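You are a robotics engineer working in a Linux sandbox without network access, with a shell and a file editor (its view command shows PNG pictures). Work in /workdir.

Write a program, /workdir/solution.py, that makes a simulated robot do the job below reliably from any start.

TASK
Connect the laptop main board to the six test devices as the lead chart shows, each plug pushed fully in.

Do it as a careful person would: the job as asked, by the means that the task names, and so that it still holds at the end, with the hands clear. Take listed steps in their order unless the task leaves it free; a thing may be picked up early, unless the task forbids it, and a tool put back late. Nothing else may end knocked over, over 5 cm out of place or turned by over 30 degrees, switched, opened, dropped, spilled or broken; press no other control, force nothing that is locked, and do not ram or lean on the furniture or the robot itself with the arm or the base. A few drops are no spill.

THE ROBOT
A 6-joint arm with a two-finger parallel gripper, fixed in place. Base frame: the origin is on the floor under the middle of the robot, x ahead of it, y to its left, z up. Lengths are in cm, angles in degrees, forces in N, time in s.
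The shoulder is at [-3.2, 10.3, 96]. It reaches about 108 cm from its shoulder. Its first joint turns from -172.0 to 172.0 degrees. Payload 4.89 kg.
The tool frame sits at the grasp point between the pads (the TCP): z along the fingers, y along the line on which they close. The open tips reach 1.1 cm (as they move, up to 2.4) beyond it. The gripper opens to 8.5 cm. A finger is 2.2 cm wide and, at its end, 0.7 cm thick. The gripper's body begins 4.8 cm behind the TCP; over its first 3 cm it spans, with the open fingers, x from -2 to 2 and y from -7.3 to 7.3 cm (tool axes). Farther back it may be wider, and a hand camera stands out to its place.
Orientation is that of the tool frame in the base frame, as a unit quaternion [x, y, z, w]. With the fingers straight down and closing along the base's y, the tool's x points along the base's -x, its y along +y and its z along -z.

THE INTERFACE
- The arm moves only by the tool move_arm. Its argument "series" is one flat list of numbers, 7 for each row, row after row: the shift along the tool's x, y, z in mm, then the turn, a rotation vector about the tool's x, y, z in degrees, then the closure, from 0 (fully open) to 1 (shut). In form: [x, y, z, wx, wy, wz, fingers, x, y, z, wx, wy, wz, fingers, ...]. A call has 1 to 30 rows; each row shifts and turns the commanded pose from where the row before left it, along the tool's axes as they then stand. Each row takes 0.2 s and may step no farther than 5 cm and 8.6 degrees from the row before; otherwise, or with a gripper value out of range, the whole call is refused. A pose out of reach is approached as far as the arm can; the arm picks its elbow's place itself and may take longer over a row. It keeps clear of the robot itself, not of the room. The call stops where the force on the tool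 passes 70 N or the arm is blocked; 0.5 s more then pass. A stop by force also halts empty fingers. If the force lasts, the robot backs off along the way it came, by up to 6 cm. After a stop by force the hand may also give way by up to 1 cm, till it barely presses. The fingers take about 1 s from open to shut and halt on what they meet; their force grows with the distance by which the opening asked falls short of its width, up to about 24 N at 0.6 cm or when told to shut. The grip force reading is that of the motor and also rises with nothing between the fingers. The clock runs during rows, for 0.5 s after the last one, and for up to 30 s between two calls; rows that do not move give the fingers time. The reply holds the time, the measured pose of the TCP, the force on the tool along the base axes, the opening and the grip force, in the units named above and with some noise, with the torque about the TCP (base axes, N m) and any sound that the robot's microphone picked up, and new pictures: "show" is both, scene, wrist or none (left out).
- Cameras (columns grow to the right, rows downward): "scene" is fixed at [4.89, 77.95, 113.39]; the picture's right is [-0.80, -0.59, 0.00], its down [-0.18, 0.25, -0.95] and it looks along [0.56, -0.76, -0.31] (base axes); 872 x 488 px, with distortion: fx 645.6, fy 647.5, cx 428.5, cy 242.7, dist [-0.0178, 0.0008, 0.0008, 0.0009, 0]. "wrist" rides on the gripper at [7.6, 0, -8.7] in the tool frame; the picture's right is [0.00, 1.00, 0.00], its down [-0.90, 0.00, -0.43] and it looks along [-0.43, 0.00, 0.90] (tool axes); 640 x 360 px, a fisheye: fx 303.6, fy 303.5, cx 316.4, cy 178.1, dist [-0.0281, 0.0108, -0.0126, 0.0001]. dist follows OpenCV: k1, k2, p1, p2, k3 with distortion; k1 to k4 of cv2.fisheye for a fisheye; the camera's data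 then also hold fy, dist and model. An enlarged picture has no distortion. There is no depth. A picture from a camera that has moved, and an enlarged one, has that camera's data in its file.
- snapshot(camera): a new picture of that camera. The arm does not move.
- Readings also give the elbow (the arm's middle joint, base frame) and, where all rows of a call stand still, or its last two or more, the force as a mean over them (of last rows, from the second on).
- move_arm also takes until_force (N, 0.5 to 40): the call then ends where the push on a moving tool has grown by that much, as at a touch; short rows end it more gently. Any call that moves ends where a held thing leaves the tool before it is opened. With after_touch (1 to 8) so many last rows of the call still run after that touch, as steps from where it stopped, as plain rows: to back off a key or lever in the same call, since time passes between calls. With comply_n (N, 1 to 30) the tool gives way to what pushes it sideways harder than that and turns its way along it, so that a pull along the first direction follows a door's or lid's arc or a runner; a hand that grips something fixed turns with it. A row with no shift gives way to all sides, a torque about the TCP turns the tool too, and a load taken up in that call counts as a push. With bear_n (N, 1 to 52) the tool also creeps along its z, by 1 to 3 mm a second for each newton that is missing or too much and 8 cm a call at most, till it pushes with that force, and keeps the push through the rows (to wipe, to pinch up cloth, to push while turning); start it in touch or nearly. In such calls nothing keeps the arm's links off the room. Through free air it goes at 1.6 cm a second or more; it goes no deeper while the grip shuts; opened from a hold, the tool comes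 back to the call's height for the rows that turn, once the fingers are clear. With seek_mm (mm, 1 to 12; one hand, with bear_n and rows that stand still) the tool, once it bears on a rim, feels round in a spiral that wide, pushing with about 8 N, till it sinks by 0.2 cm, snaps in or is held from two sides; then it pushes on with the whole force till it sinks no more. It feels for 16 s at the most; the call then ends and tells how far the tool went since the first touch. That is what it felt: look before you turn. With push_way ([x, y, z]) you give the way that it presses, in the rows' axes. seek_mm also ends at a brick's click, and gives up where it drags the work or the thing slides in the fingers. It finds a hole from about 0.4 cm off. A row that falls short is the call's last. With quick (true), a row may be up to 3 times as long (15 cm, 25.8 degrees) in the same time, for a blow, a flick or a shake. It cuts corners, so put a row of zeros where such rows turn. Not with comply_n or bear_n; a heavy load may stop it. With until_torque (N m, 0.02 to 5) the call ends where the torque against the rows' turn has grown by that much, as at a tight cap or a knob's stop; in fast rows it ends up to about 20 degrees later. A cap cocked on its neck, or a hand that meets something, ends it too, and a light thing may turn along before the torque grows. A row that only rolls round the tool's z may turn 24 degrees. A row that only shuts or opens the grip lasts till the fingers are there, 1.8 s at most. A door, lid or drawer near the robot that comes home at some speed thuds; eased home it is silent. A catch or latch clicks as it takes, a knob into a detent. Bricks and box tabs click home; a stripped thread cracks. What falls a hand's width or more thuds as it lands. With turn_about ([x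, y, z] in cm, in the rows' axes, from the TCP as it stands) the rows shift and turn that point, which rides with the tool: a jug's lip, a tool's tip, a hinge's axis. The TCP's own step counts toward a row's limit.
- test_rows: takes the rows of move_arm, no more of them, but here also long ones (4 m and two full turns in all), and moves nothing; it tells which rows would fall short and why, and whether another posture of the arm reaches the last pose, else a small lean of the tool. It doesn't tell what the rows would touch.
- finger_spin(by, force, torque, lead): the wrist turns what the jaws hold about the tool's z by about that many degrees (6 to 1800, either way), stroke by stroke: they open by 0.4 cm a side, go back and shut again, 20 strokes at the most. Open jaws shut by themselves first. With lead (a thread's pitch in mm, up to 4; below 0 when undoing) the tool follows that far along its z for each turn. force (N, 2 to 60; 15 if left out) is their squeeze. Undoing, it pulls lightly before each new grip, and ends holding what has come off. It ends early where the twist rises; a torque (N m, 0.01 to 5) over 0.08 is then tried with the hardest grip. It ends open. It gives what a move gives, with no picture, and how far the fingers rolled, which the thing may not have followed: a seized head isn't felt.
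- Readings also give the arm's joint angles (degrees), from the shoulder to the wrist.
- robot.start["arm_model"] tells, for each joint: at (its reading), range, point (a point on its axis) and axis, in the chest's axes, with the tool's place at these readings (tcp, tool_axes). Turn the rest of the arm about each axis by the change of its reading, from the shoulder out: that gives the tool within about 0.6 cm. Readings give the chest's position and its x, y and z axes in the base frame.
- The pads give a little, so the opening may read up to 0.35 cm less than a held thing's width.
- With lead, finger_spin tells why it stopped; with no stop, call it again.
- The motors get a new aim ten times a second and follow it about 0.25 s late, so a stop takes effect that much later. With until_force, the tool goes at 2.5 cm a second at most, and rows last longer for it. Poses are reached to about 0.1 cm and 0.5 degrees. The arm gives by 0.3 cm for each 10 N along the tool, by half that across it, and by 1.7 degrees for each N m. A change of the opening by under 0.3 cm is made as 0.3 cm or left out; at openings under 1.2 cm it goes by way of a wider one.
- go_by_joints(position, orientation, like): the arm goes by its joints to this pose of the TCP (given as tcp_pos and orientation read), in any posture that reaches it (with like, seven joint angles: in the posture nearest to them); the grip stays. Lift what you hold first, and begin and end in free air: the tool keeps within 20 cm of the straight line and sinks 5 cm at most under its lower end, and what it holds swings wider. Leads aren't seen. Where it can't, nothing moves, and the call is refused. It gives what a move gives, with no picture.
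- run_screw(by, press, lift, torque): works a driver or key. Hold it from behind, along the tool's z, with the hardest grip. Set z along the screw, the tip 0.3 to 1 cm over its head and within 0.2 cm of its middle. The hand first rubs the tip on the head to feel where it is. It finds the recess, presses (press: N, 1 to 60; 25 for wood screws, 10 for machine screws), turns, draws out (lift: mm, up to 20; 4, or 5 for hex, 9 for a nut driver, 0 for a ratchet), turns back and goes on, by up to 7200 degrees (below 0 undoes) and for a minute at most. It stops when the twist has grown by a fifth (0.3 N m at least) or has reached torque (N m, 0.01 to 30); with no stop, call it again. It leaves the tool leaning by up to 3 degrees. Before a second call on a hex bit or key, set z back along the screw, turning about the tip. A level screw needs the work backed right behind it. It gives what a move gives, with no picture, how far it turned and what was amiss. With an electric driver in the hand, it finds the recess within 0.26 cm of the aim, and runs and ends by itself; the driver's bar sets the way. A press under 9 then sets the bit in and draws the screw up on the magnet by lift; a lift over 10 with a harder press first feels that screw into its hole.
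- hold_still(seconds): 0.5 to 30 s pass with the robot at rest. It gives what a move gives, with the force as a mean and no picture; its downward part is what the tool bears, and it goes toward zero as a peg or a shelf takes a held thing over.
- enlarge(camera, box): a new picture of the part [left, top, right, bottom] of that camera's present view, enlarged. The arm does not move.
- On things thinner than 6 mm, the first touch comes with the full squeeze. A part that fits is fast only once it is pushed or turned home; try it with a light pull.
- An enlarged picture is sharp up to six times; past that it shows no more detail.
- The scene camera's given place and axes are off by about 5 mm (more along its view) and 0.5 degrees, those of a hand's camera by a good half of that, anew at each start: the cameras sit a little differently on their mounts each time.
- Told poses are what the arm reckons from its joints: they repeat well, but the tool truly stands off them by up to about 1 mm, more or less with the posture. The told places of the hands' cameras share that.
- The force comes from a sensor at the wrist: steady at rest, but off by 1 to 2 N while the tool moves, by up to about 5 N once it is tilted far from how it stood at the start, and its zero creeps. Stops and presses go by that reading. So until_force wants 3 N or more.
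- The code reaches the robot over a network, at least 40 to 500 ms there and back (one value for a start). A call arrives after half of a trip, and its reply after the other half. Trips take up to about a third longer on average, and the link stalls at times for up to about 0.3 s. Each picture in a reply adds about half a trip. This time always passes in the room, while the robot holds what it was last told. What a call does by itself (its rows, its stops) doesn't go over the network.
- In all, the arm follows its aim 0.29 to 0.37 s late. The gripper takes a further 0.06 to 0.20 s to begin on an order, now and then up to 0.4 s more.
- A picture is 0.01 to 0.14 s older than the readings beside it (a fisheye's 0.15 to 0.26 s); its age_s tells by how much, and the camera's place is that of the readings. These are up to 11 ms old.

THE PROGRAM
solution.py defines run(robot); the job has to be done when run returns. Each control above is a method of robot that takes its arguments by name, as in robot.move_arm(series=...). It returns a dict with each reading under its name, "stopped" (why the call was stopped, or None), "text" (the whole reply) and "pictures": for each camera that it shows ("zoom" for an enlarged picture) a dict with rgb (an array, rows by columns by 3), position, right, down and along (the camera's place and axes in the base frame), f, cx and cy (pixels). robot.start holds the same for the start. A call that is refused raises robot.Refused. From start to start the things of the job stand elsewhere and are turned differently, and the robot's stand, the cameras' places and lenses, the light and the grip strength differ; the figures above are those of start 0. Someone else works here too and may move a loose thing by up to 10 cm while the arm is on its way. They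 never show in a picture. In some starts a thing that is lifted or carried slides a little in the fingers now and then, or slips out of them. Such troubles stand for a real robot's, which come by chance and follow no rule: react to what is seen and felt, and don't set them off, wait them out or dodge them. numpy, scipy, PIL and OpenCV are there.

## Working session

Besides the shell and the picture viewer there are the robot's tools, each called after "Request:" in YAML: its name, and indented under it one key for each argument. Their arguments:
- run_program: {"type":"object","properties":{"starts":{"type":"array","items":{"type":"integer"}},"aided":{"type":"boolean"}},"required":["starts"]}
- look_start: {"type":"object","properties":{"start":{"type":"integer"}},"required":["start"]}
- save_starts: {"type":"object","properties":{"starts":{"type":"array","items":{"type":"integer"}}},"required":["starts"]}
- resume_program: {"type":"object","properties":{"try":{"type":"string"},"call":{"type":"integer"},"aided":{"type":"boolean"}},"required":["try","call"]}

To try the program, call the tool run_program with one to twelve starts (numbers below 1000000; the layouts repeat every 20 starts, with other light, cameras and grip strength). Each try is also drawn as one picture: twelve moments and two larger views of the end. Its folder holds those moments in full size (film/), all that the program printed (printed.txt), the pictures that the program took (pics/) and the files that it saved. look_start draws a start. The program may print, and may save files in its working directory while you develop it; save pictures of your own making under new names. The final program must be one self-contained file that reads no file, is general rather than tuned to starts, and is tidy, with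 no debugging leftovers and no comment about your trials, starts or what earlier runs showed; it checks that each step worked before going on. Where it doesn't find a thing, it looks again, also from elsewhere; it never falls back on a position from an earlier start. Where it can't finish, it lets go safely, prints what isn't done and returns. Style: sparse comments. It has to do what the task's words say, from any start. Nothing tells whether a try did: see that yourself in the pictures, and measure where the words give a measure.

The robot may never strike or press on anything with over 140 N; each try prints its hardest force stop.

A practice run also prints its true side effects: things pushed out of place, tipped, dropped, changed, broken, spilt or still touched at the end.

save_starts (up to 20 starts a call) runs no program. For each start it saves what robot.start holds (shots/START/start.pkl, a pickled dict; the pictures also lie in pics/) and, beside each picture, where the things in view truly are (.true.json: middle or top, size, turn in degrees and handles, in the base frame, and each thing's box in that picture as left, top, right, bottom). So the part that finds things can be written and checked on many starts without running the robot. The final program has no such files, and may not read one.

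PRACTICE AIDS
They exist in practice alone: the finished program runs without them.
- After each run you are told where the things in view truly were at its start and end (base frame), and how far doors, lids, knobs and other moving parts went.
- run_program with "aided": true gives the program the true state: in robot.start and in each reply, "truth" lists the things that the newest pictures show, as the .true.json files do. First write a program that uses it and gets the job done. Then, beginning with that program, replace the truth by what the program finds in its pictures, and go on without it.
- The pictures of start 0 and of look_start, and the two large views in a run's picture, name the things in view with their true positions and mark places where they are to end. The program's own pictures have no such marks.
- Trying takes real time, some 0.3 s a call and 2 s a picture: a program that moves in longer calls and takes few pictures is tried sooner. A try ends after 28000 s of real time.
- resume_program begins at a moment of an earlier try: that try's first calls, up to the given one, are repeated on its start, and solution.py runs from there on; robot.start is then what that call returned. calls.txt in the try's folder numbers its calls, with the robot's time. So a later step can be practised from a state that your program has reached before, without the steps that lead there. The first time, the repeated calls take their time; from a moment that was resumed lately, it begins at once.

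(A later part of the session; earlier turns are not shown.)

Request:
run_program:
  starts: [0,2,9,15,16,17]

```text
start 0: the program ran to its end; ended at 493 s after 393 calls; force stops 0; side effects: none; picture: runs/012_start0/film.png
truly, at the start (base frame, cm): red test lead middle [56.0, 22.9, 74.3]; red plug middle [62.2, 18.6, 74.5], turned -92.0 degrees; red plug middle [62.5, 26.6, 74.5], turned -92.0 degrees; blue test lead middle [52.1, 23.5, 74.2]; blue plug middle [62.2, 13.1, 74.5], turned -91.0 degrees; blue plug middle [62.6, 33.4, 74.5], turned -91.0 degrees; yellow test lead middle [49.2, 26.8, 74.2]; yellow plug middle [62.1, 9.5, 74.6], turned -94.0 degrees; yellow plug middle [64.5, 42.0, 74.6], turned -94.0 degrees; white test lead middle [45.6, -7.9, 74.2]; white plug middle [62.6, 5.3, 74.4], turned -102.0 degrees; white plug middle [56.0, -26.7, 74.4], turned -102.0 degrees; orange test lead middle [53.6, -8.4, 74.2]; orange plug middle [65.6, -0.5, 74.4], turned -101.0 degrees; orange plug middle [61.6, -20.4, 74.4], turned -101.0 degrees; green test lead middle [49.1, -5.8, 74.6]
truly, at the end (base frame, cm): red test lead middle [61.4, 20.2, 76.9]; red plug middle [67.7, 16.2, 77.6], turned -90.0 degrees; red plug middle [67.7, 24.2, 77.5], turned -90.0 degrees; blue test lead middle [57.6, 22.7, 75.6]; blue plug middle [67.7, 12.6, 77.6], turned -90.0 degrees; blue plug middle [67.7, 32.9, 77.6], turned -90.0 degrees; yellow test lead middle [53.7, 25.8, 75.2]; yellow plug middle [67.9, 9.0, 77.6], turned -90.0 degrees; yellow plug middle [67.9, 41.6, 77.6], turned -90.0 degrees; white test lead middle [53.7, -10.2, 75.3]; white plug middle [67.7, 5.4, 77.6], turned -90.0 degrees; white plug middle [67.6, -27.2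, 77.6], turned -90.0 degrees; orange test lead middle [57.6, -8.3, 75.6]; orange plug middle [67.5, 1.8, 77.6], turned -90.0 degrees; orange plug middle [67.5, -18.5, 77.6], turned -90.0 degrees; green test lead middle [61.4, -5.8, 77.2]
tries [1, 1, 1, 1, 1, 1, 1, 1, 1, 1, 1, 1]
All twelve plugs are in.

start 2: the program ran to its end; ended at 559 s after 391 calls; force stops 0; side effects: none; picture: runs/012_start2/film.png
truly, at the start (base frame, cm): red test lead middle [60.2, 26.0, 74.3]; red plug middle [65.1, 20.3, 74.5], turned -107.0 degrees; red plug middle [67.4, 28.0, 74.5], turned -107.0 degrees; blue test lead middle [51.7, 27.1, 74.2]; blue plug middle [58.0, 14.1, 74.5], turned -114.0 degrees; blue plug middle [65.0, 32.8, 74.5], turned -110.0 degrees; yellow test lead middle [53.7, 23.1, 74.4]; yellow plug middle [71.2, 9.4, 74.6], turned -81.0 degrees; yellow plug middle [64.2, 41.2, 74.6], turned -77.0 degrees; white test lead middle [50.8, -13.0, 74.2]; white plug middle [62.3, 5.1, 74.4], turned -82.0 degrees; white plug middle [67.0, -27.2, 74.4], turned -82.0 degrees; orange test lead middle [56.4, -8.7, 74.2]; orange plug middle [66.4, 1.7, 74.4], turned -89.0 degrees; orange plug middle [66.8, -18.6, 74.4], turned -89.0 degrees; green test lead middle [63.8, 2.3, 74.7]
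truly, at the end (base frame, cm): red test lead middle [67.4, 19.4, 76.3]; red plug middle [72.7, 24.2, 77.6], turned -90.0 degrees; red plug middle [72.7, 16.2, 77.5], turned -90.0 degrees; blue test lead middle [62.6, 22.7, 75.6]; blue plug middle [72.6, 12.6, 77.6], turned -90.0 degrees; blue plug middle [72.7, 32.9, 77.6], turned -90.0 degrees; yellow test lead middle [58.7, 24.5, 75.2]; yellow plug middle [72.9, 9.0, 77.6], turned -90.0 degrees; yellow plug middle [72.9, 41.6, 77.6], turned -90.0 degrees; white test lead middle [55.9, -23.9, 74.9]; white plug middle [72.6, -27.2, 77.6], turned -90.0 degrees; white plug middle [66.9, -27.2, 74.4], turned -79.0 degrees; orange test lead middle [62.6, -8.2, 75.6]; orange plug middle [72.5, 1.8, 77.6], turned -90.0 degrees; orange plug middle [72.5, -18.5, 77.6], turned -90.0 degrees; green test lead middle [66.4, -5.8, 77.7]
tries [1, 1, 1, 1, 1, 1, 1, 2, 1, 1, 1]
Not connected: USB

start 9: the program ran to its end; ended at 664 s after 505 calls; force stops 0; side effects: none; picture: runs/012_start9/film.png
truly, at the start (base frame, cm): red test lead middle [64.1, 28.0, 74.3]; red plug middle [71.9, 27.3, 74.5], turned -58.0 degrees; red plug middle [67.7, 34.0, 74.5], turned -58.0 degrees; blue test lead middle [57.2, 36.1, 74.2]; blue plug middle [65.4, 24.2, 74.5], turned -101.0 degrees; blue plug middle [69.3, 44.1, 74.5], turned -101.0 degrees; yellow test lead middle [56.2, 34.6, 74.2]; yellow plug middle [72.2, 20.0, 74.6], turned -83.0 degrees; yellow plug middle [68.4, 52.4, 74.6], turned -83.0 degrees; white test lead middle [52.1, 1.3, 73.4]; white plug middle [68.0, 15.5, 74.4], turned -98.0 degrees; white plug middle [63.7, -16.8, 74.4], turned -98.0 degrees; orange test lead middle [61.7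, -2.1, 74.2]; orange plug middle [69.1, 10.2, 74.4], turned -76.0 degrees; orange plug middle [74.1, -9.4, 74.4], turned -76.0 degrees; green test lead middle [64.7, 0.1, 74.3]
truly, at the end (base frame, cm): red test lead middle [71.4, 30.9, 77.0]; red plug middle [77.7, 26.2, 77.6], turned -90.0 degrees; red plug middle [77.7, 34.2, 77.6], turned -90.0 degrees; blue test lead middle [67.6, 32.7, 75.6]; blue plug middle [77.6, 22.6, 77.6], turned -90.0 degrees; blue plug middle [77.6, 42.9, 77.6], turned -90.0 degrees; yellow test lead middle [63.7, 34.6, 75.2]; yellow plug middle [77.8, 19.0, 77.6], turned -90.0 degrees; yellow plug middle [77.8, 51.6, 77.7], turned -90.0 degrees; white test lead middle [63.7, -0.2, 75.3]; white plug middle [77.7, 15.4, 77.6], turned -90.0 degrees; white plug middle [77.6, -17.2, 77.6], turned -90.0 degrees; orange test lead middle [65.9, 1.9, 75.0]; orange plug middle [77.5, 11.8, 77.6], turned -90.0 degrees; orange plug middle [74.2, -9.3, 74.4], turned -93.0 degrees; green test lead middle [70.5, -3.1, 75.7]
tries [1, 2, 1, 1, 1, 4, 1, 4, 1, 1, 1, 1]
Not connected: LOAD TESTER, AUDIO

start 15: the program ran to its end; ended at 590 s after 394 calls; force stops 0; side effects: none; picture: runs/012_start15/film.png
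truly, at the start (base frame, cm): red test lead middle [72.5, 30.0, 74.3]; red plug middle [79.9, 28.4, 74.5], turned -69.0 degrees; red plug middle [77.1, 35.9, 74.5], turned -69.0 degrees; blue test lead middle [65.0, 33.0, 74.2]; blue plug middle [74.2, 21.9, 74.6], turned -96.0 degrees; blue plug middle [76.2, 42.1, 74.5], turned -96.0 degrees; yellow test lead middle [68.8, 41.1, 74.4]; yellow plug middle [81.3, 21.1, 74.6], turned -87.0 degrees; yellow plug middle [79.6, 53.7, 74.6], turned -87.0 degrees; white test lead middle [68.2, -0.9, 74.2]; white plug middle [82.1, 15.4, 74.4], turned -90.0 degrees; white plug middle [82.1, -17.2, 74.4], turned -90.0 degrees; orange test lead middle [73.4, 1.8, 74.2]; orange plug middle [86.2, 8.3, 74.4], turned -108.0 degrees; orange plug middle [80.0, -11.0, 74.4], turned -108.0 degrees; green test lead middle [73.9, 0.8, 74.3]
truly, at the end (base frame, cm): red test lead middle [81.4, 30.2, 76.7]; red plug middle [87.7, 26.2, 77.6], turned -90.0 degrees; red plug middle [87.7, 34.2, 77.5], turned -90.0 degrees; blue test lead middle [77.6, 32.7, 75.7]; blue plug middle [87.6, 22.6, 77.6], turned -90.0 degrees; blue plug middle [87.6, 42.9, 77.6], turned -90.0 degrees; yellow test lead middle [75.8, 39.2, 75.7]; yellow plug middle [87.8, 19.0, 77.6], turned -90.0 degrees; yellow plug middle [87.9, 51.6, 77.6], turned -90.0 degrees; white test lead middle [73.6, -0.8, 75.2]; white plug middle [87.7, 15.4, 77.6], turned -90.0 degrees; white plug middle [87.7, -17.2, 77.6], turned -90.0 degrees; orange test lead middle [77.6, 1.7, 75.6]; orange plug middle [87.5, 11.8, 77.6], turned -90.0 degrees; orange plug middle [87.5, -8.5, 77.6], turned -90.0 degrees; green test lead middle [81.4, 4.2, 77.1]
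tries [1, 1, 1, 1, 1, 1, 1, 1, 1, 1, 1, 1]
All twelve plugs are in.

start 16: the program ran to its end; ended at 697 s after 395 calls; force stops 0; side effects: none; picture: runs/012_start16/film.png
truly, at the start (base frame, cm): red test lead middle [59.1, 34.9, 74.3]; red plug middle [65.2, 30.5, 74.5], turned -93.0 degrees; red plug middle [65.7, 38.5, 74.5], turned -93.0 degrees; blue test lead middle [52.2, 43.4, 74.3]; blue plug middle [55.8, 29.1, 74.6], turned -125.0 degrees; blue plug middle [66.0, 46.6, 74.5], turned -122.0 degrees; yellow test lead middle [54.2, 41.4, 74.3]; yellow plug middle [70.4, 27.0, 74.6], turned -82.0 degrees; yellow plug middle [65.8, 59.2, 74.6], turned -80.0 degrees; white test lead middle [48.3, 3.2, 73.6]; white plug middle [61.8, 19.9, 74.4], turned -88.0 degrees; white plug middle [62.8, -12.6, 74.4], turned -88.0 degrees; orange test lead middle [57.7, 9.5, 74.2]; orange plug middle [70.0, 18.1, 74.4], turned -102.0 degrees; orange plug middle [65.7, -1.8, 74.4], turned -102.0 degrees; green test lead middle [57.4, 10.4, 74.3]
truly, at the end (base frame, cm): red test lead middle [66.4, 35.2, 76.8]; red plug middle [72.7, 31.2, 77.6], turned -90.0 degrees; red plug middle [72.6, 39.2, 77.5], turned -90.0 degrees; blue test lead middle [62.4, 37.9, 75.7]; blue plug middle [72.6, 27.6, 77.6], turned -90.0 degrees; blue plug middle [72.6, 47.9, 77.6], turned -90.0 degrees; yellow test lead middle [60.2, 38.6, 75.2]; yellow plug middle [72.9, 24.0, 77.6], turned -90.0 degrees; yellow plug middle [72.8, 56.6, 77.6], turned -90.0 degrees; white test lead middle [58.6, 4.4, 75.3]; white plug middle [72.7, 20.4, 77.6], turned -90.0 degrees; white plug middle [72.7, -12.2, 77.6], turned -90.0 degrees; orange test lead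 middle [62.5, 6.0, 75.6]; orange plug middle [72.5, 16.8, 77.6], turned -90.0 degrees; orange plug middle [72.5, -3.5, 77.6], turned -90.0 degrees; green test lead middle [66.4, 9.2, 77.1]
tries [1, 1, 1, 1, 1, 1, 1, 1, 1, 1, 1, 1]
All twelve plugs are in.

start 17: the program ran to its end; ended at 619 s after 396 calls; force stops 0; side effects: none; picture: runs/012_start17/film.png
truly, at the start (base frame, cm): red test lead middle [74.0, 18.2, 74.3]; red plug middle [81.4, 16.9, 74.5], turned -68.0 degrees; red plug middle [78.4, 24.3, 74.5], turned -68.0 degrees; blue test lead middle [69.5, 22.3, 74.2]; blue plug middle [80.2, 12.5, 74.5], turned -88.0 degrees; blue plug middle [79.5, 32.8, 74.5], turned -88.0 degrees; yellow test lead middle [53.5, 18.8, 71.6]; yellow plug middle [67.6, 4.0, 74.8], turned -82.0 degrees; yellow plug middle [65.5, 36.5, 74.7], turned -86.0 degrees; white test lead middle [53.3, -5.0, 71.7]; white plug middle [67.5, 10.9, 74.5], turned -89.0 degrees; white plug middle [65.7, -21.7, 74.5], turned -92.0 degrees; orange test lead middle [65.1, -4.1, 74.2]; orange plug middle [80.1, 0.4, 74.4], turned -124.0 degrees; orange plug middle [68.8, -16.4, 74.4], turned -124.0 degrees; green test lead middle [73.0, -7.7, 74.3]
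truly, at the end (base frame, cm): red test lead middle [76.4, 20.2, 76.8]; red plug middle [82.7, 16.2, 77.5], turned -90.0 degrees; red plug middle [82.7, 24.2, 77.5], turned -90.0 degrees; blue test lead middle [72.6, 22.7, 75.6]; blue plug middle [82.6, 12.6, 77.6], turned -90.0 degrees; blue plug middle [82.7, 32.9, 77.6], turned -90.0 degrees; yellow test lead middle [68.7, 24.4, 75.2]; yellow plug middle [82.9, 9.0, 77.6], turned -90.0 degrees; yellow plug middle [82.9, 41.6, 77.6], turned -90.0 degrees; white test lead middle [68.8, -11.4, 75.3]; white plug middle [82.7, 5.3, 77.6], turned -90.0 degrees; white plug middle [82.6, -27.3, 77.6], turned -90.0 degrees; orange test lead middle [72.8, -10.2, 75.7]; orange plug middle [82.5, 1.7, 77.6], turned -90.0 degrees; orange plug middle [82.5, -18.5, 77.6], turned -90.0 degrees; green test lead middle [76.4, -5.8, 77.2]
tries [1, 1, 1, 1, 1, 1, 1, 1, 1, 1, 1, 1]
All twelve plugs are in.
```

```bash
cd /workdir; head -14 runs/012_start2/log.txt | cut -c1-150; echo; cat > dev/brief.sh <<'E'
#!/bin/bash
grep -v -e offer -e '^socket' -e relaxed -e 'snagged? 0.00' -e approach "$1/log.txt" | cut -c1-170 | awk '/push/{last=$0; n++; next} {if(n){print last " (" n " steps)"; n=0} print}'
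E
chmod +x dev/brief.sh; dev/brief.sh runs/012_start9 | awk '/=====/{p=($2=="AUDIO"||$2=="LOAD"||$2=="VIDEO"||$3=="SPEAKER")} p'
```

```text
board 0.76 [75.   7.4 74. ][ 0. -0.  0.] [144. 122. 106.]
mount [-0.29 -0.4   0.28] 0.71 [147. 126. 108.] d001_mount
socket red [74.06 16.18 78.03][ 0.  -0.   0.1] 0.49 d002_socket
socket red [75.01 16.3  77.18][-0.  -0.  -0.1] 0.29 d003_socket
socket red [74.12 16.18 77.67][-0.   0.   0.2] 1.00 d004_socket
socket blue [74.1  12.56 78.18][-0.  -0.   0.2] 0.35 d005_socket
socket blue [74.01 12.54 78.9 ][-0. -0. -0.] 0.38 d006_socket
socket blue [74.17 12.57 77.68][-0.   0.   0.2] 1.00 d007_socket
socket yellow [74.11  8.97 78.06][ 0.  -0.   0.2] 0.47 d008_socket
socket yellow [75.66  9.14 76.5 ][-0.   0.  -0.1] 0.49 d009_socket
socket yellow [74.12  8.96 77.65][0.  0.  0.2] 0.93 d010_socket
socket white [74.48  5.65 78.39][ 0. -0.  0.] 0.40 d011_socket
socket white [75.5   5.59 77.27][ 0. -0. -0.] 0.37 d012_socket
socket white [74.12  5.36 77.92][ 0.  -0.   0.2] 0.52 d013_socket

===== VIDEO blue t 77.90
inspect [65.44 24.15 74.5 ][-10.3  -0.    0. ] -> [65.4  24.16 74.49][-10.7  -1.1   0.4] 1.00 d021_look d022_look
  room [0.09 0.   0.5  0.5 ] [0.09 0.   0.16 0.   0.16 0.   0.28 0.  ]
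  down [ 0.05 -0.02 -0.01] [-0.1  1.4  0.5] 3.00
  grip 2.12 34.60 [-0.72  0.48  4.81]
  at grip [ 0.14 -0.05 -0.11][-0.   3.1  0. ] 0.24 d023_grip
  in hand [ 0.03 -0.    0.12][ 0.1  1.3 -0.1] 0.28 d024_hand
    push [-0.02  0.04] 1.24 [-18.93  -2.38   3.72] False 2.12 (2 steps)
  touch moved it 0.36
  in hand [ 0.07 -0.01 -0.06][-0.1 -3.5  0. ] 0.38 d025_hand
    push [-0.02  0.03] 0.88 [-21.11  -2.45   3.5 ] False 2.08 (3 steps)
  in hand [-0.1   0.08 -0.25][ 0.1 -2.6 -0.1] 0.33 d026_hand
    push [0.04 0.16] 0.90 [-18.93  -1.72   3.58] False 2.08 (3 steps)
  in hand [-0.18  0.15  0.29][ 0.1  7.8 -0.1] 0.52 d027_hand
    push [ 0.03 -0.2 ] 0.87 [-18.44  -1.92   3.24] False 2.08 (3 steps)
  in hand [-0.22  0.01  0.19][ 0.1  4.3 -0.1] 0.30 d028_hand
    push [ 0.16 -0.03] 0.86 [-18.82  -1.43   2.87] False 2.08 (3 steps)
  in hand [-0.14 -0.21 -0.16][-0.1 -3.4  0.1] 0.34 d029_hand
    push [-0.18 -0.02] 0.89 [-18.45  -1.45   3.14] False 2.08 (3 steps)
  in hand [-0.07 -0.13 -0.15][ 0.1  1.8 -0.1] 0.48 d030_hand
    push [0.04 0.35] 0.84 [-20.8   -0.77   2.74] False 2.08 (3 steps)
  in hand [-0.56  0.16  0.16][-0.  -1.9  0. ] 0.31 d031_hand
    push [ 0.05 -0.4 ] 0.89 [-18.77  -1.55   2.63] False 2.08 (3 steps)
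  put down [72.03 22.6  74.5 ][-0.3 -0.   0. ]
d032_plan
===== VIDEO blue t 314.40
inspect [72.18 22.51 74.5 ][-0.3 -0.   0. ] -> [72.06 22.49 74.51][ 1.4 -0.9 -0.6] 1.00 d051_look d052_look
  room [0.  0.  0.5 0.5] [0. 0. 0. 0. 0. 0. 0. 0.]
  down [-0.07 -0.01  0.  ] [-0.1  1.1 -0.2] 3.00
  grip 2.00 35.00 [-0.19  1.11  0.34]
  at grip [ 0.05  0.   -0.03][ 0.1  0.9 -0.1] 1.00 d053_grip
  in hand [ 0.12 -0.   -0.07][ 0.1  1.8 -0.1] 1.00 d054_hand
    push [0.01 0.01] -0.04 [-17.7   -1.3    2.11] True 2.00 (6 steps)
check VIDEO -0.06 [ 0.06 -0.01 -0.  ][-0.   0.  -0.1] 0.97 d055_check
d056_plan
===== TEST SPEAKER green t 395.90
inspect [71.32  3.77 74.4 ][-2.3 -0.   0. ] -> [71.08  3.79 74.42][-2.6 -1.8 -0. ] 0.95 d063_look d064_look
  room [0.  0.  0.5 0.5] [0. 0. 0. 0. 0. 0. 0. 0.]
  down [ 0.01 -0.06  0.02] [-0.2  1.1  0. ] 1.80
  grip 0.92 35.30 [-0.07  0.93 -0.02]
  at grip [-0.07 -0.    0.01][0.  2.8 0. ] 1.00 d065_grip
  in hand [-0.01  0.01  0.04][0.  1.4 0. ] 1.00 d066_hand
    push [-0.   -0.06] 0.01 [-19.43  -0.44   2.87] True 0.88 (7 steps)
check TEST SPEAKER 0.08 [-0.08  0.03 -0.01][ 0.  -0.1 -0. ] 0.79 d067_check
d068_plan
d069_plan
===== AUDIO green t 532.60
inspect [75.6  -8.01 74.4 ][-8.3 -0.   0. ] -> [75.5  -7.98 74.49][-7.1 -3.   0. ] 0.92 d082_look d083_look
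  room [ 0.95 -0.45  0.5   0.25] [0.   1.24 0.   1.   0.   1.24 0.   0.88]
STOP stopped in row 4: the force on the tool changed by as much as was asked; the commanded pose now lies on the row's line, as far along as the tool got [74.46 -7.7  77.
  down [-0.1   0.03  0.75] [0.5 0.2 0.7] 1.88
d084_plan
===== AUDIO green t 589.30
inspect [75.65 -8.01 74.4 ][-8.3 -0.   0. ] -> [75.51 -7.98 74.45][-7.3 -2.1  0. ] 0.91 d091_look d092_look
  room [ 0.99 -0.45  0.5   0.25] [0.   1.26 0.   0.99 0.   1.27 0.   0.92]
STOP stopped in row 5: the force on the tool changed by as much as was asked; the commanded pose now lies on the row's line, as far along as the tool got [74.39 -7.68 77.
  down [-0.14  0.05  0.74] [0.3 0.9 0.6] 1.88
d093_plan
===== LOAD TESTER orange t 601.80
inspect [74.39 -9.25 74.35][-4.3 -0.   0. ] -> [74.27 -9.25 74.36][-1.6 -1.4  1. ] 1.00 d094_look d095_look
  room [ 1.25 -0.45  0.25  0.5 ] [1.37 0.   1.35 0.   1.22 0.   1.18 0.  ]
STOP stopped in row 4: the force on the tool changed by as much as was asked; the commanded pose now lies on the row's line, as far along as the tool got [73.17 -9.3  77.
  down [-0.06  0.05  0.53] [0.2 1.3 0.3] 2.28
d096_plan
===== LOAD TESTER orange t 613.80
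inspect [74.49 -9.25 74.35][-0.3 -0.   0. ] -> [74.29 -9.26 74.36][-1.7 -1.2  0.5] 1.00 d097_look d098_look
  room [ 1.27 -0.45  0.25  0.5 ] [1.35 0.   1.45 0.   1.26 0.   1.2  0.  ]
STOP stopped in row 4: the force on the tool changed by as much as was asked; the commanded pose now lies on the row's line, as far along as the tool got [73.23 -9.38 77.
  down [-0.01 -0.02  0.52] [0.1 1.5 0.2] 2.28
d099_plan
d100_plan
===== AUDIO green t 628.80
d101_plan
===== AUDIO green t 630.60
inspect [70.44 -1.28 74.4 ][169.7  -0.    0. ] -> [70.98 -1.17 74.99][175.5   2.3  -0.1] 0.37 d102_look d103_look
d104_plan
===== LOAD TESTER orange t 643.50
inspect [77.46 11.83 74.35][ 1.7 -0.   0. ] -> [76.   11.89 76.35][-3.5 -2.5 -3.2] 0.25 d105_look d106_look
d107_plan
===== LOAD TESTER orange t 650.70
inspect [77.31 11.18 74.5 ][-0.3 -0.   0. ] -> [78.01 11.7  74.31][ 4.7 -0.4 -0.6] 0.23 d108_look d109_look
d110_plan
d111_plan
```

```bash
cd /workdir && ls && ls dev && wc -l dev/*.py && cat dev/p1_vision.py
```

```text
dev
pics
runs
shots
solution.py
start0
v
base.py
brief.sh
build.py
dbg.py
lib.py
mont.py
p1_vision.py
p2_find.py
p3_arm.py
p4_job.py
truth.py
x1.py
   109 dev/base.py
    12 dev/build.py
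    32 dev/dbg.py
  1016 dev/lib.py
    12 dev/mont.py
   218 dev/p1_vision.py
   259 dev/p2_find.py
    90 dev/p3_arm.py
   417 dev/p4_job.py
     7 dev/truth.py
    50 dev/x1.py
  2222 total
"""Connect the laptop main board to the six test devices as the lead chart shows."""
from dataclasses import dataclass
from itertools import product

import cv2
import numpy as np
from scipy.spatial.transform import Rotation

UP = np.array([0.0, 0.0, 1.0])


@dataclass(frozen=True)
class Lead:
    """One row of the lead chart, with the sizes (cm) of its plugs and sockets."""
    colour: str
    port: str
    device: str
    hue: float
    saturation: float
    width: float
    height: float
    nose: float
    round: bool
    hole: tuple


CHART = [
    Lead('red', 'POWER', 'BENCH SUPPLY', -2, 0.6, 1.1, 1.1, 0.95, True, (0.65, 0.65)),
    Lead('blue', 'VIDEO', 'TEST MONITOR', 224, 0.62, 2.0, 1.1, 0.9, False, (1.52, 0.57)),
    Lead('yellow', 'NETWORK', 'NETWORK HUB', 51, 0.6, 1.4, 1.3, 1.3, False, (1.3, 0.9)),
    Lead('white', 'USB', 'DISK DOCK', None, 0, 1.6, 0.9, 0.9, False, (1.33, 0.57)),
    Lead('orange', 'TYPE C', 'LOAD TESTER', 24, 0.6, 1.3, 0.8, 0.65, False, (0.96, 0.36)),
    Lead('green', 'AUDIO', 'TEST SPEAKER', 148, 0.42, 0.9, 0.9, 1.4, True, (0.43, 0.43)),
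]
BODY, BOOT, CABLE = 2.8, 0.8, 0.4
PORT_PITCH, PORT_HEIGHT = 3.6, 3.6
# Colour bar under a socket: width, height, distance below the socket.
BOARD_BAR, DEVICE_BAR = (2.79, 0.645, 2.765), (4.68, 0.605, 2.08)
BENCH_GUESS = 74.0


# ---------------------------------------------------------------- geometry

def turn(yaw=0.0, pitch=0.0, roll=0.0):
    """Axes of a thing whose x points ahead; a positive pitch raises its x."""
    return Rotation.from_euler('ZYX', [yaw, -pitch, roll], degrees=True).as_matrix()


def angles(R):
    yaw, pitch, roll = Rotation.from_matrix(R).as_euler('ZYX', degrees=True)
    return yaw, -pitch, roll


def between(A, B):
    return np.degrees(Rotation.from_matrix(A.T @ B).magnitude())


def hand(R, lean):
    """Tool axes that straddle a thing with axes R, the fingers leaning ahead."""
    return R @ turn(pitch=lean) @ np.diag([-1.0, 1.0, -1.0])


@dataclass
class Pose:
    p: np.ndarray
    R: np.ndarray

    def __call__(self, local):
        return self.p + np.asarray(local) @ self.R.T

    def local(self, world):
        return (np.asarray(world) - self.p) @ self.R

    def __mul__(self, other):
        return Pose(self(other.p), self.R @ other.R)

    def inverse(self):
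        return Pose(-self.p @ self.R, self.R.T)

    def nudged(self, step):
        return Pose(self(step[:3]), self.R @ Rotation.from_rotvec(step[3:], degrees=True).as_matrix())


# ---------------------------------------------------------------- pictures

class View:
    """A picture with its camera; colours are scaled so that the bench is grey."""

    def __init__(self, picture, mount=(0, 0, 0), balance=(1, 1, 1)):
        self.data = picture
        self.axes = np.array([picture['right'], picture['down'], picture['along']], float)
        self.origin = np.array(picture['position'], float) + np.asarray(mount) @ self.axes
        self.rgb = picture['rgb'].astype(np.float32) / np.float32(balance)
        self.balance = balance  #D

    def project(self, points):
        c = self.data
        x, y, z = np.moveaxis((np.asarray(points, float) - self.origin) @ self.axes.T, -1, 0)
        if c.get('model') == 'fisheye':
            r = np.hypot(x, y) + 1e-9
            t = np.arctan2(r, z)
            scale = t * np.polyval([*c['dist'][3::-1], 1], t * t) / r
            scale = np.where(t < 1.02, scale, 1e3)
        else:
            scale = 1 / np.maximum(z, 1e-3)
        return np.stack([c['cx'] + c['f'] * x * scale, c['cy'] + c.get('fy', c['f']) * y * scale], -1)

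    def inside(self, uv, margin=2):
        h, w = self.rgb.shape[:2]
        return (uv > margin).all(-1) & (uv < [w - 1 - margin, h - 1 - margin]).all(-1)

    def sample(self, image, points):
        return pick(image, self.project(points))


def pick(image, uv):
    grid = np.ascontiguousarray(uv, np.float32).reshape(-1, uv.shape[-2], 2)
    out = cv2.remap(image, grid, None, cv2.INTER_LINEAR, borderMode=cv2.BORDER_CONSTANT)
    return out.reshape(uv.shape[:-1] + image.shape[2:])


def blur(image, sigma):
    return cv2.GaussianBlur(image, (0, 0), sigma)


def ramp(x, low, high):
    return np.clip((x - low) / (high - low), 0, 1).astype(np.float32)


def grid(first, second):
    return np.stack(np.meshgrid(first, second, indexing='ij'), -1)


def chroma(rgb):
    r, g, b = np.moveaxis(rgb, -1, 0)
    return r - (g + b) / 2, 0.866 * (g - b)


def ink(rgb, lead):
    """How strongly each pixel shows the lead's colour; nearly linear across an edge."""
    a, b = chroma(rgb)
    if lead.hue is None:
        return (rgb[..., 2] - np.maximum(np.hypot(a, b) - 0.3 * rgb.max(-1), 0)).astype(np.float32)
    c, s = np.cos(np.radians(lead.hue)), np.sin(np.radians(lead.hue))
    strict = 1.8 if lead.hue < 90 else 0.7
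    return np.maximum(a * c + b * s - strict * np.abs(b * c - a * s), 0).astype(np.float32)


def likeness(rgb, lead, ground=1.0):
    """0 to 1 for each pixel: is it the lead's colour? ground is the brightness around."""
    top = rgb.max(-1)
    a, b = chroma(rgb)
    saturation = np.hypot(a, b) / (top + 0.1)
    if lead.hue is None:
        return ramp(rgb[..., 2] / ground, 1.15, 1.4) * ramp(saturation, 0.42, 0.32)
    off = np.abs((np.degrees(np.arctan2(b, a)) - lead.hue + 180) % 360 - 180)
    spread = 13 if lead.hue < 90 else 28
    return ramp(saturation / lead.saturation, 0.5, 0.75) * ramp(off, 1.2 * spread, 0.8 * spread)


def find_edges(field, uv, normals, reach):
    """Offsets along the normals to where the field falls most steeply, and by how much."""
    steps = np.linspace(-reach - 1, reach + 1, 2 * int(reach) + 3)
    line = uv[:, None] + steps[:, None] * normals[:, None]
    side = normals[:, None, ::-1] * [1, -1]
    profile = sum(pick(field, line + k * side) for k in (-2, 0, 2)) / 3
    fall = profile[:, :-2] - profile[:, 2:]
    near = np.exp(-0.5 * (steps[1:-1] / reach) ** 2)
    k = np.clip(np.argmax(fall * near, 1), 1, fall.shape[1] - 2)
    a, b, c = (fall[np.arange(len(k)), k + j] for j in (-1, 0, 1))
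    shift = np.clip(0.5 * (a - c) / np.minimum(a - 2 * b + c, -1e-6), -1, 1)
    return steps[k + 1] + shift * (steps[1] - steps[0]), b


def fit_outline(outline, start, sigma, reaches, prior=None):
    """Move a pose until its outline lies on the edges in the pictures.

    outline(pose) gives parts (view, field, local points, outward normals in the picture);
    sigma is how far (cm, degrees) the pose may be from the prior.
    Returns the pose and the share of the outline that found its edge."""
    pose, prior = start, prior or start
    stiffness = 1 / np.square(sigma)
    for reach in reaches:
        J, offsets, trust = [], [], []
        for view, field, local, normals in outline(pose):
            uv = view.project(pose(local))
            offset, fall = find_edges(blur(field, max(1.0, reach / 10)), uv, normals, reach)
            strong = ramp(fall / max(np.percentile(fall, 70), 1e-3), 0.1, 0.35) * (fall > 0.004)
            offsets.append(offset)
            trust.append(strong * view.inside(uv))
            J.append(np.stack([((view.project(pose.nudged(step)(local)) - uv) * normals).sum(1) / 0.01
                               for step in 0.01 * np.eye(6)], 1))
        J, offsets, trust = map(np.concatenate, (J, offsets, trust))
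        drift = np.r_[pose.local(prior.p), Rotation.from_matrix(pose.R.T @ prior.R).as_rotvec(degrees=True)]
        step, noise = np.zeros(6), max(0.8, reach / 5)
        for scale in noise * np.array([5, 3, 2, 1.5, 1.5, 1.5]):
            weight = trust / (1 + ((offsets - J @ step) / scale) ** 2) ** 2 * 25 / (len(trust) * noise ** 2)
            step = np.linalg.solve((J.T * weight) @ J + np.diag(stiffness),
                                   (J.T * weight) @ offsets + stiffness * drift)
        pose = pose.nudged(step)
    return pose, float(np.mean(trust * (np.abs(offsets - J @ step) < 2.0)))


def polyline(view, pose, corners, spacing):
    """Points along straight pieces, with the normals to their left in the picture."""
    corners = np.asarray(corners, float)
    points, normals = [], []
    for a, b in zip(corners[:-1], corners[1:]):
        n = max(1, int(np.linalg.norm(b - a) / spacing))
        points.append(a + (np.arange(n)[:, None] + 0.5) / n * (b - a))
        du, dv = np.diff(view.project(pose([a, b])), axis=0)[0]
        normals.append(np.tile([dv, -du], (n, 1)) / max(np.hypot(du, dv), 1e-9))
    return np.concatenate(points), np.concatenate(normals)


def outward(view, pose, points, normals, centre):
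    away = view.project(pose(points)) - view.project(pose(centre))
    return normals * np.sign((away * normals).sum(1))[:, None]
```

```bash
cd /workdir && cat dev/p2_find.py
```

```text
# ---------------------------------------------------------------- the hand camera's mount

def pad_outline(view, tool, half):
    """Edges of the open finger pads, as (1 if brighter inside else -1, points, normals)."""
    tip, parts = 1.1, []
    for sign, a, b, inner in [
            (-1, (-1.1, 0, -1.0), (-1.1, 0, -2.2), (0, 0.3, -2)),
            (-1, (0.6, 0, 0), (-0.6, 0, 0), (0, 0.3, -2)),
            (-1, (1.0, 0.1, -0.14), (1.0, 0.55, -0.14), (1.1, 0.3, -2)),
            (-1, (1.1, 0.65, -0.7), (1.1, 0.65, -1.2), (1.1, 0.3, -1)),
            (1, (1.1, 0.65, -2.0), (1.1, 0.65, -3.6), (1.1, 0.3, -2.5)),
            (1, (1.1, 0.218, -0.8), (1.1, 0.218, -3.6), (1.1, 0.5, -2)),
            (1, (1.1, 0.27, -3.75), (1.1, 0.6, -3.75), (1.1, 0.4, -2))]:
        for side in (-1, 1):
            a_, b_, inner_ = (np.array([a, b, inner]) + [0, half, tip]) * [1, side, 1]
            points, normals = polyline(view, tool, [a_, b_], np.linalg.norm(a_ - b_) / 6.5)
            parts.append((sign, points, outward(view, tool, points, normals, inner_)))
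    return parts


def find_mount(view, tool, width):
    """How far the camera sits from its told place (camera axes), from the open fingers."""
    light = np.log(view.rgb.mean(-1) + 0.12)
    parts = pad_outline(view, tool, width / 2)
    points = tool(np.concatenate([p for _, p, _ in parts]))
    normals = np.concatenate([n * sign for sign, _, n in parts])
    across, deep = np.arange(-1, 1.01, 0.07), np.arange(-1.4, 1.41, 0.14)
    shifts = np.stack(np.meshgrid(across, across, deep), -1).reshape(-1, 3) @ view.axes
    uv = view.project(points + shifts[:, None])
    soft = blur(light, 2.5)
    fall = pick(soft, uv - 3 * normals) - pick(soft, uv + 3 * normals)
    start = Pose(tool.p + shifts[np.argmax(np.tanh(fall / 0.2).mean(1))], tool.R)
    pose, share = fit_outline(lambda _: [(view, sign * light, p, n) for sign, p, n in parts],
                              start, [1, 1, 1, 0.01, 0.01, 0.01], (6, 4, 3))
    return view.axes @ (tool.p - pose.p), share


# ---------------------------------------------------------------- the board and the devices

def bench_colour(view, points):
    uv = view.project(points)
    return np.median(pick(view.data['rgb'], uv)[view.inside(uv)], 0)


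def board_offset(lead):
    return (2.5 - CHART.index(lead)) * PORT_PITCH


def find_board(view, bench):
    """The middle of the board's front edge on the bench, by its row of six colour bars."""
    cell, best = 0.2, (0, None)
    fields = [likeness(blur(view.rgb, 0.7), lead, 0.55) for lead in CHART]
    dark = ramp(view.rgb.max(-1), 0.62, 0.42)
    centre = np.array([75.0, 12.0, bench + PORT_HEIGHT - BOARD_BAR[2]])
    cells = grid(np.arange(-40, 40, cell), np.arange(-60, 60, cell))
    for yaw in np.arange(-24, 25, 2):
        R = turn(yaw)
        uv = view.project(centre + cells @ R[:, :2].T)
        shade = pick(dark, uv)
        score = 0
        for lead, field in zip(CHART, fields):
            bar = cv2.blur(pick(field, uv), (13, 1))
            gaps = np.roll(shade, 9, 1) + np.roll(shade, -9, 1)
            score = score + np.roll(bar * (0.2 + 0.4 * gaps), -round(board_offset(lead) / cell), 1) / 6
        score = blur(score, 1.0)
        k = np.unravel_index(np.argmax(score), score.shape)
        if score[k] > best[0]:
            p = centre + R[:, :2] @ cells[k]
            best = (float(score[k]), Pose(np.array([p[0], p[1], bench]), R))
    return best


def find_bar(view, row, lead, span):
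    """(score, socket) for the best colour bar of a device in the row's front plane."""
    width, height, drop = DEVICE_BAR
    cell, level = 0.1, PORT_HEIGHT - drop
    cells = grid(np.arange(level - 2, level + 2, cell), np.arange(*span, cell))
    uv = view.project(row(np.dstack([0 * cells[..., 0], cells[..., 1], cells[..., 0]])))
    rgb = pick(view.rgb, uv)

    def patch(w, h, y, z):
        mean = cv2.blur(rgb, (round(w / cell) | 1, round(h / cell) | 1))
        return np.roll(ink(mean, lead), (-round(z / cell), -round(y / cell)), (0, 1))

    inside = np.min([patch(width / 3, 0.2, k * width / 3.2, 0) for k in (-1, 0, 1)], 0)
    around = np.max([patch(width, 0.2, 0, k * height) for k in (-1, 1)]
                    + [patch(0.4, 0.2, k * (width / 2 + 0.45), 0) for k in (-1, 1)], 0)
    score = blur((inside - around) * view.inside(uv), 1.0)[8:-8]
    i, j = np.unravel_index(np.argmax(score), score.shape)
    z, y = cells[i + 8, j]
    return float(score[i, j]), Pose(row([0, y, z + drop]), row.R)


def fit_socket(view, start, lead, bar):
    """A socket's pose (x into it), from its colour bar and the edge of its hole."""
    def box(w, h, z):
        return [[0, w / 2, z + h / 2], [0, -w / 2, z + h / 2], [0, -w / 2, z - h / 2],
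                [0, w / 2, z - h / 2], [0, w / 2, z + h / 2]]

    def part(field, corners, centre, spacing, pose):
        points, normals = polyline(view, pose, corners, spacing)
        return view, field, points, outward(view, pose, points, normals, centre)

    colour, dark = ink(blur(view.rgb, 0.7), lead), -view.rgb.mean(-1)
    arc = np.linspace(0, 2 * np.pi, 25)
    ring = np.stack([0 * arc, np.cos(arc), np.sin(arc)], 1) * lead.hole[0] / 2
    hole = ring if lead.round else box(*lead.hole, 0)

    def bar_only(pose):
        corners, centre = box(bar[0], bar[1], -bar[2]), [0, 0, -bar[2]]
        return [part(colour, corners[k:k + 2], centre, (0.2, 0.06)[k % 2], pose) for k in range(4)]

    def both(pose):
        return bar_only(pose) + [part(dark, hole, [0, 0, 0], 0.08, pose)]

    sigma = [0.7, 0.7, 0.7, 0.3, 0.05, 0.3]
    pose, _ = fit_outline(bar_only, start, sigma, (20, 12, 6))
    return fit_outline(both, pose, sigma, (7, 4, 3), start)


# ---------------------------------------------------------------- plugs

def body_points(lead):
    if lead.round:
        r = 0.3
        bend, arc = np.linspace(0, np.pi / 2, 6), np.linspace(0, 2 * np.pi, 36, endpoint=False)
        return np.array([[end * (BODY / 2 - r + r * np.sin(b)), rho * np.cos(a), rho * np.sin(a)]
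                         for end in (-1, 1) for b in bend for a in arc
                         for rho in [lead.width / 2 - r + r * np.cos(b)]])
    r = 0.2
    arc = np.linspace(0, np.pi / 2, 6)
    octant = np.array([[np.sin(b), np.cos(b) * np.cos(a), np.cos(b) * np.sin(a)] for a in arc for b in arc])
    corner = np.array([BODY, lead.width, lead.height]) / 2 - r + r * octant
    return np.concatenate([corner * [x, y, z] for x in (-1, 1) for y in (-1, 1) for z in (-1, 1)])


def plug_outline(view, pose, points):
    """The body's silhouette, less the stretch where the boot leaves it."""
    uv = view.project(pose(points))
    hull = cv2.convexHull(uv.astype(np.float32), returnPoints=False)[:, 0]
    hull = np.r_[hull, hull[0]]
    sides = np.diff(uv[hull], axis=0)
    ends = np.r_[0, np.cumsum(np.hypot(*sides.T))]
    at = (np.arange(90) + 0.5) / 90 * ends[-1]
    k = np.searchsorted(ends, at) - 1
    share = ((at - ends[k]) / (ends[k + 1] - ends[k]))[:, None]
    local = points[hull[k]] * (1 - share) + points[hull[k + 1]] * share
    normals = sides[k][:, ::-1] * [1, -1] / np.hypot(*sides[k].T)[:, None]
    normals = outward(view, pose, local, normals, [0, 0, 0])
    boot = [[x, rho * np.cos(a), rho * np.sin(a)] for x, rho in ((-BODY / 2, 0.4), (-BODY / 2 - 2, 0.33))
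            for a in np.linspace(0, 2 * np.pi, 12)]
    boot = cv2.convexHull(view.project(pose(boot)).astype(np.float32))
    clear = [cv2.pointPolygonTest(boot, tuple(p), False) < 0 for p in view.project(pose(local))]
    return local[clear], normals[clear]


def fit_plug(views, start, lead, sigma, reaches=(22, 16, 10, 6, 4, 3), prior=None):
    """A plug's pose: the middle of its body, x towards its nose."""
    colours, points = [ink(blur(view.rgb, 1.0), lead) for view in views], body_points(lead)
    return fit_outline(lambda pose: [(view, colour, *plug_outline(view, pose, points))
                                     for view, colour in zip(views, colours)], start, sigma, reaches, prior)


def fit_held(view, tool, held, lead, sigma, reaches):
    """A plug's pose in the tool frame, from the edges that the pads leave free."""
    colour, points = ink(blur(view.rgb, 1.0), lead), body_points(lead)

    def outline(pose):
        local, normals = plug_outline(view, pose, points)
        free = (np.abs(normals[:, 0]) < 0.45) | (tool.local(pose(local))[:, 0] > 1.2)
        return [(view, colour, local[free], normals[free])]

    pose, share = fit_outline(outline, tool * held, sigma, reaches)
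    return tool.inverse() * pose, share


def foreign(view, lead):
    """For each of the other leads, a map of where its colour shows."""
    rgb = blur(view.rgb, 1.5)
    return np.dstack([likeness(rgb, other) for other in CHART if other is not lead])


def taken(views, maps, points):
    """0 to 1 for each point in space: do all the views show the same other lead there?"""
    seen = [np.stack([view.sample(m[..., k], points) for k in range(m.shape[2])], -1) for view, m in zip(views, maps)]
    return np.min(seen, 0).max(-1)


def block(xs, ys, zs, counts):
    axes = [np.linspace(*span, n) for span, n in zip((xs, ys, zs), counts)]
    return np.stack(np.meshgrid(*axes, indexing='ij'), -1).reshape(counts[0], -1, 3)


class Plan:
    """A view redrawn from above on a level plane, in the axes of a frame."""
    CELL = 0.1

    def __init__(self, view, frame, xs, ys):
        self.frame, self.corner = frame, np.array([xs[0], ys[0]])
        self.cells = grid(np.arange(*xs, self.CELL), np.arange(*ys, self.CELL))
        uv = view.project(frame(np.dstack([self.cells, 0 * self.cells[..., 0]])))
        self.seen = view.inside(uv)
        self.rgb = blur(pick(blur(view.rgb, 0.8), uv), 0.6)
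        blue = np.where(self.seen, self.rgb[..., 2], 1)
        ground = cv2.medianBlur(np.clip(blue * 100, 0, 255).astype(np.uint8), 61) / np.float32(100)
        self.ground = np.maximum(ground, 0.75)
        self.maps = {lead: likeness(self.rgb, lead, self.ground) for lead in CHART}

    def at(self, image, xy):
        return pick(image, ((xy - self.corner) / self.CELL)[..., ::-1])

    def clutter(self, plug, xs, ys):
        """Share of a patch of bench, in the plug's axes, that is taken by leads."""
        xy = self.frame.local(plug(block(xs, ys, (0, 0), (14, 12, 1))))[..., :2]
        return float(np.max([self.at(image, xy) for image in self.maps.values()], 0).mean())

    def match(self, lead, places, yaws):
        half = lead.width / 2
        along = np.linspace(-1.15, 1.15, 7)
        flank = np.linspace(0.29, half - 0.1, 2)
        groups = [grid(along, flank), grid(along, -flank), grid(along, [0]),
                  grid(np.linspace(-3.2, -1.7, 5), [0]),
                  grid(np.linspace(-1.2, 1.2, 5), [-half - 0.35, half + 0.35]),
                  grid([-2.0], [-half - 0.1, -0.6, 0.6, half + 0.1]),
                  grid([1.85, 2.9, 3.3], [-0.15, 0.15])]
        groups = [g.reshape(-1, 2) for g in groups]
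        turned = np.array([np.concatenate(groups) @ turn(yaw)[:2, :2].T for yaw in yaws])
        values = self.at(self.maps[lead], places[:, None, None] + turned)
        left, right, core, tail, sides, back, front = (
            v.mean(-1) for v in np.split(values, np.cumsum([len(g) for g in groups])[:-1], -1))
        score = (0.55 * np.minimum(left, right) + 0.2 * core + 0.25 * tail
                 - 0.4 * sides - 0.2 * back - 0.3 * front)
        i, j = np.unravel_index(np.argmax(score), score.shape)
        return float(score[i, j]), places[i], yaws[j]

    def plugs(self, lead):
        """(score, pose) of whatever looks like this lead's plug, best first."""
        blobs, found = blur(self.maps[lead], 3.5), []
        wide, near = np.arange(-1.4, 1.5, 0.2), np.arange(-0.2, 0.21, 0.05)
        for _ in range(8):
            k = np.unravel_index(np.argmax(blobs), blobs.shape)
            if blobs[k] < 0.45:
                break
            blobs[np.linalg.norm(self.cells - self.cells[k], axis=-1) < 1.6] = 0
            _, xy, yaw = self.match(lead, self.cells[k] + grid(wide, wide).reshape(-1, 2), np.arange(-180, 180, 10))
            score, xy, yaw = self.match(lead, xy + grid(near, near).reshape(-1, 2), yaw + np.arange(-10, 11, 2))
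            found.append((score, self.frame * Pose(np.r_[xy, 0], turn(yaw))))
        ends = [[BODY / 2 + lead.nose, 0, 0], [-BODY / 2 - BOOT, 0, 0]]
        return distinct([f for f in found if f[0] > 0.45 and self.frame.local(f[1](ends))[:, 0].max() < 0.6])


def distinct(found, gap=1.3):
    kept = []
    for score, pose in sorted(found, key=lambda f: -f[0]):
        if all(np.any(np.abs(other.local(pose.p)[:2]) > [2.5, gap]) for _, other in kept):
            kept.append((score, pose))
    return kept
```

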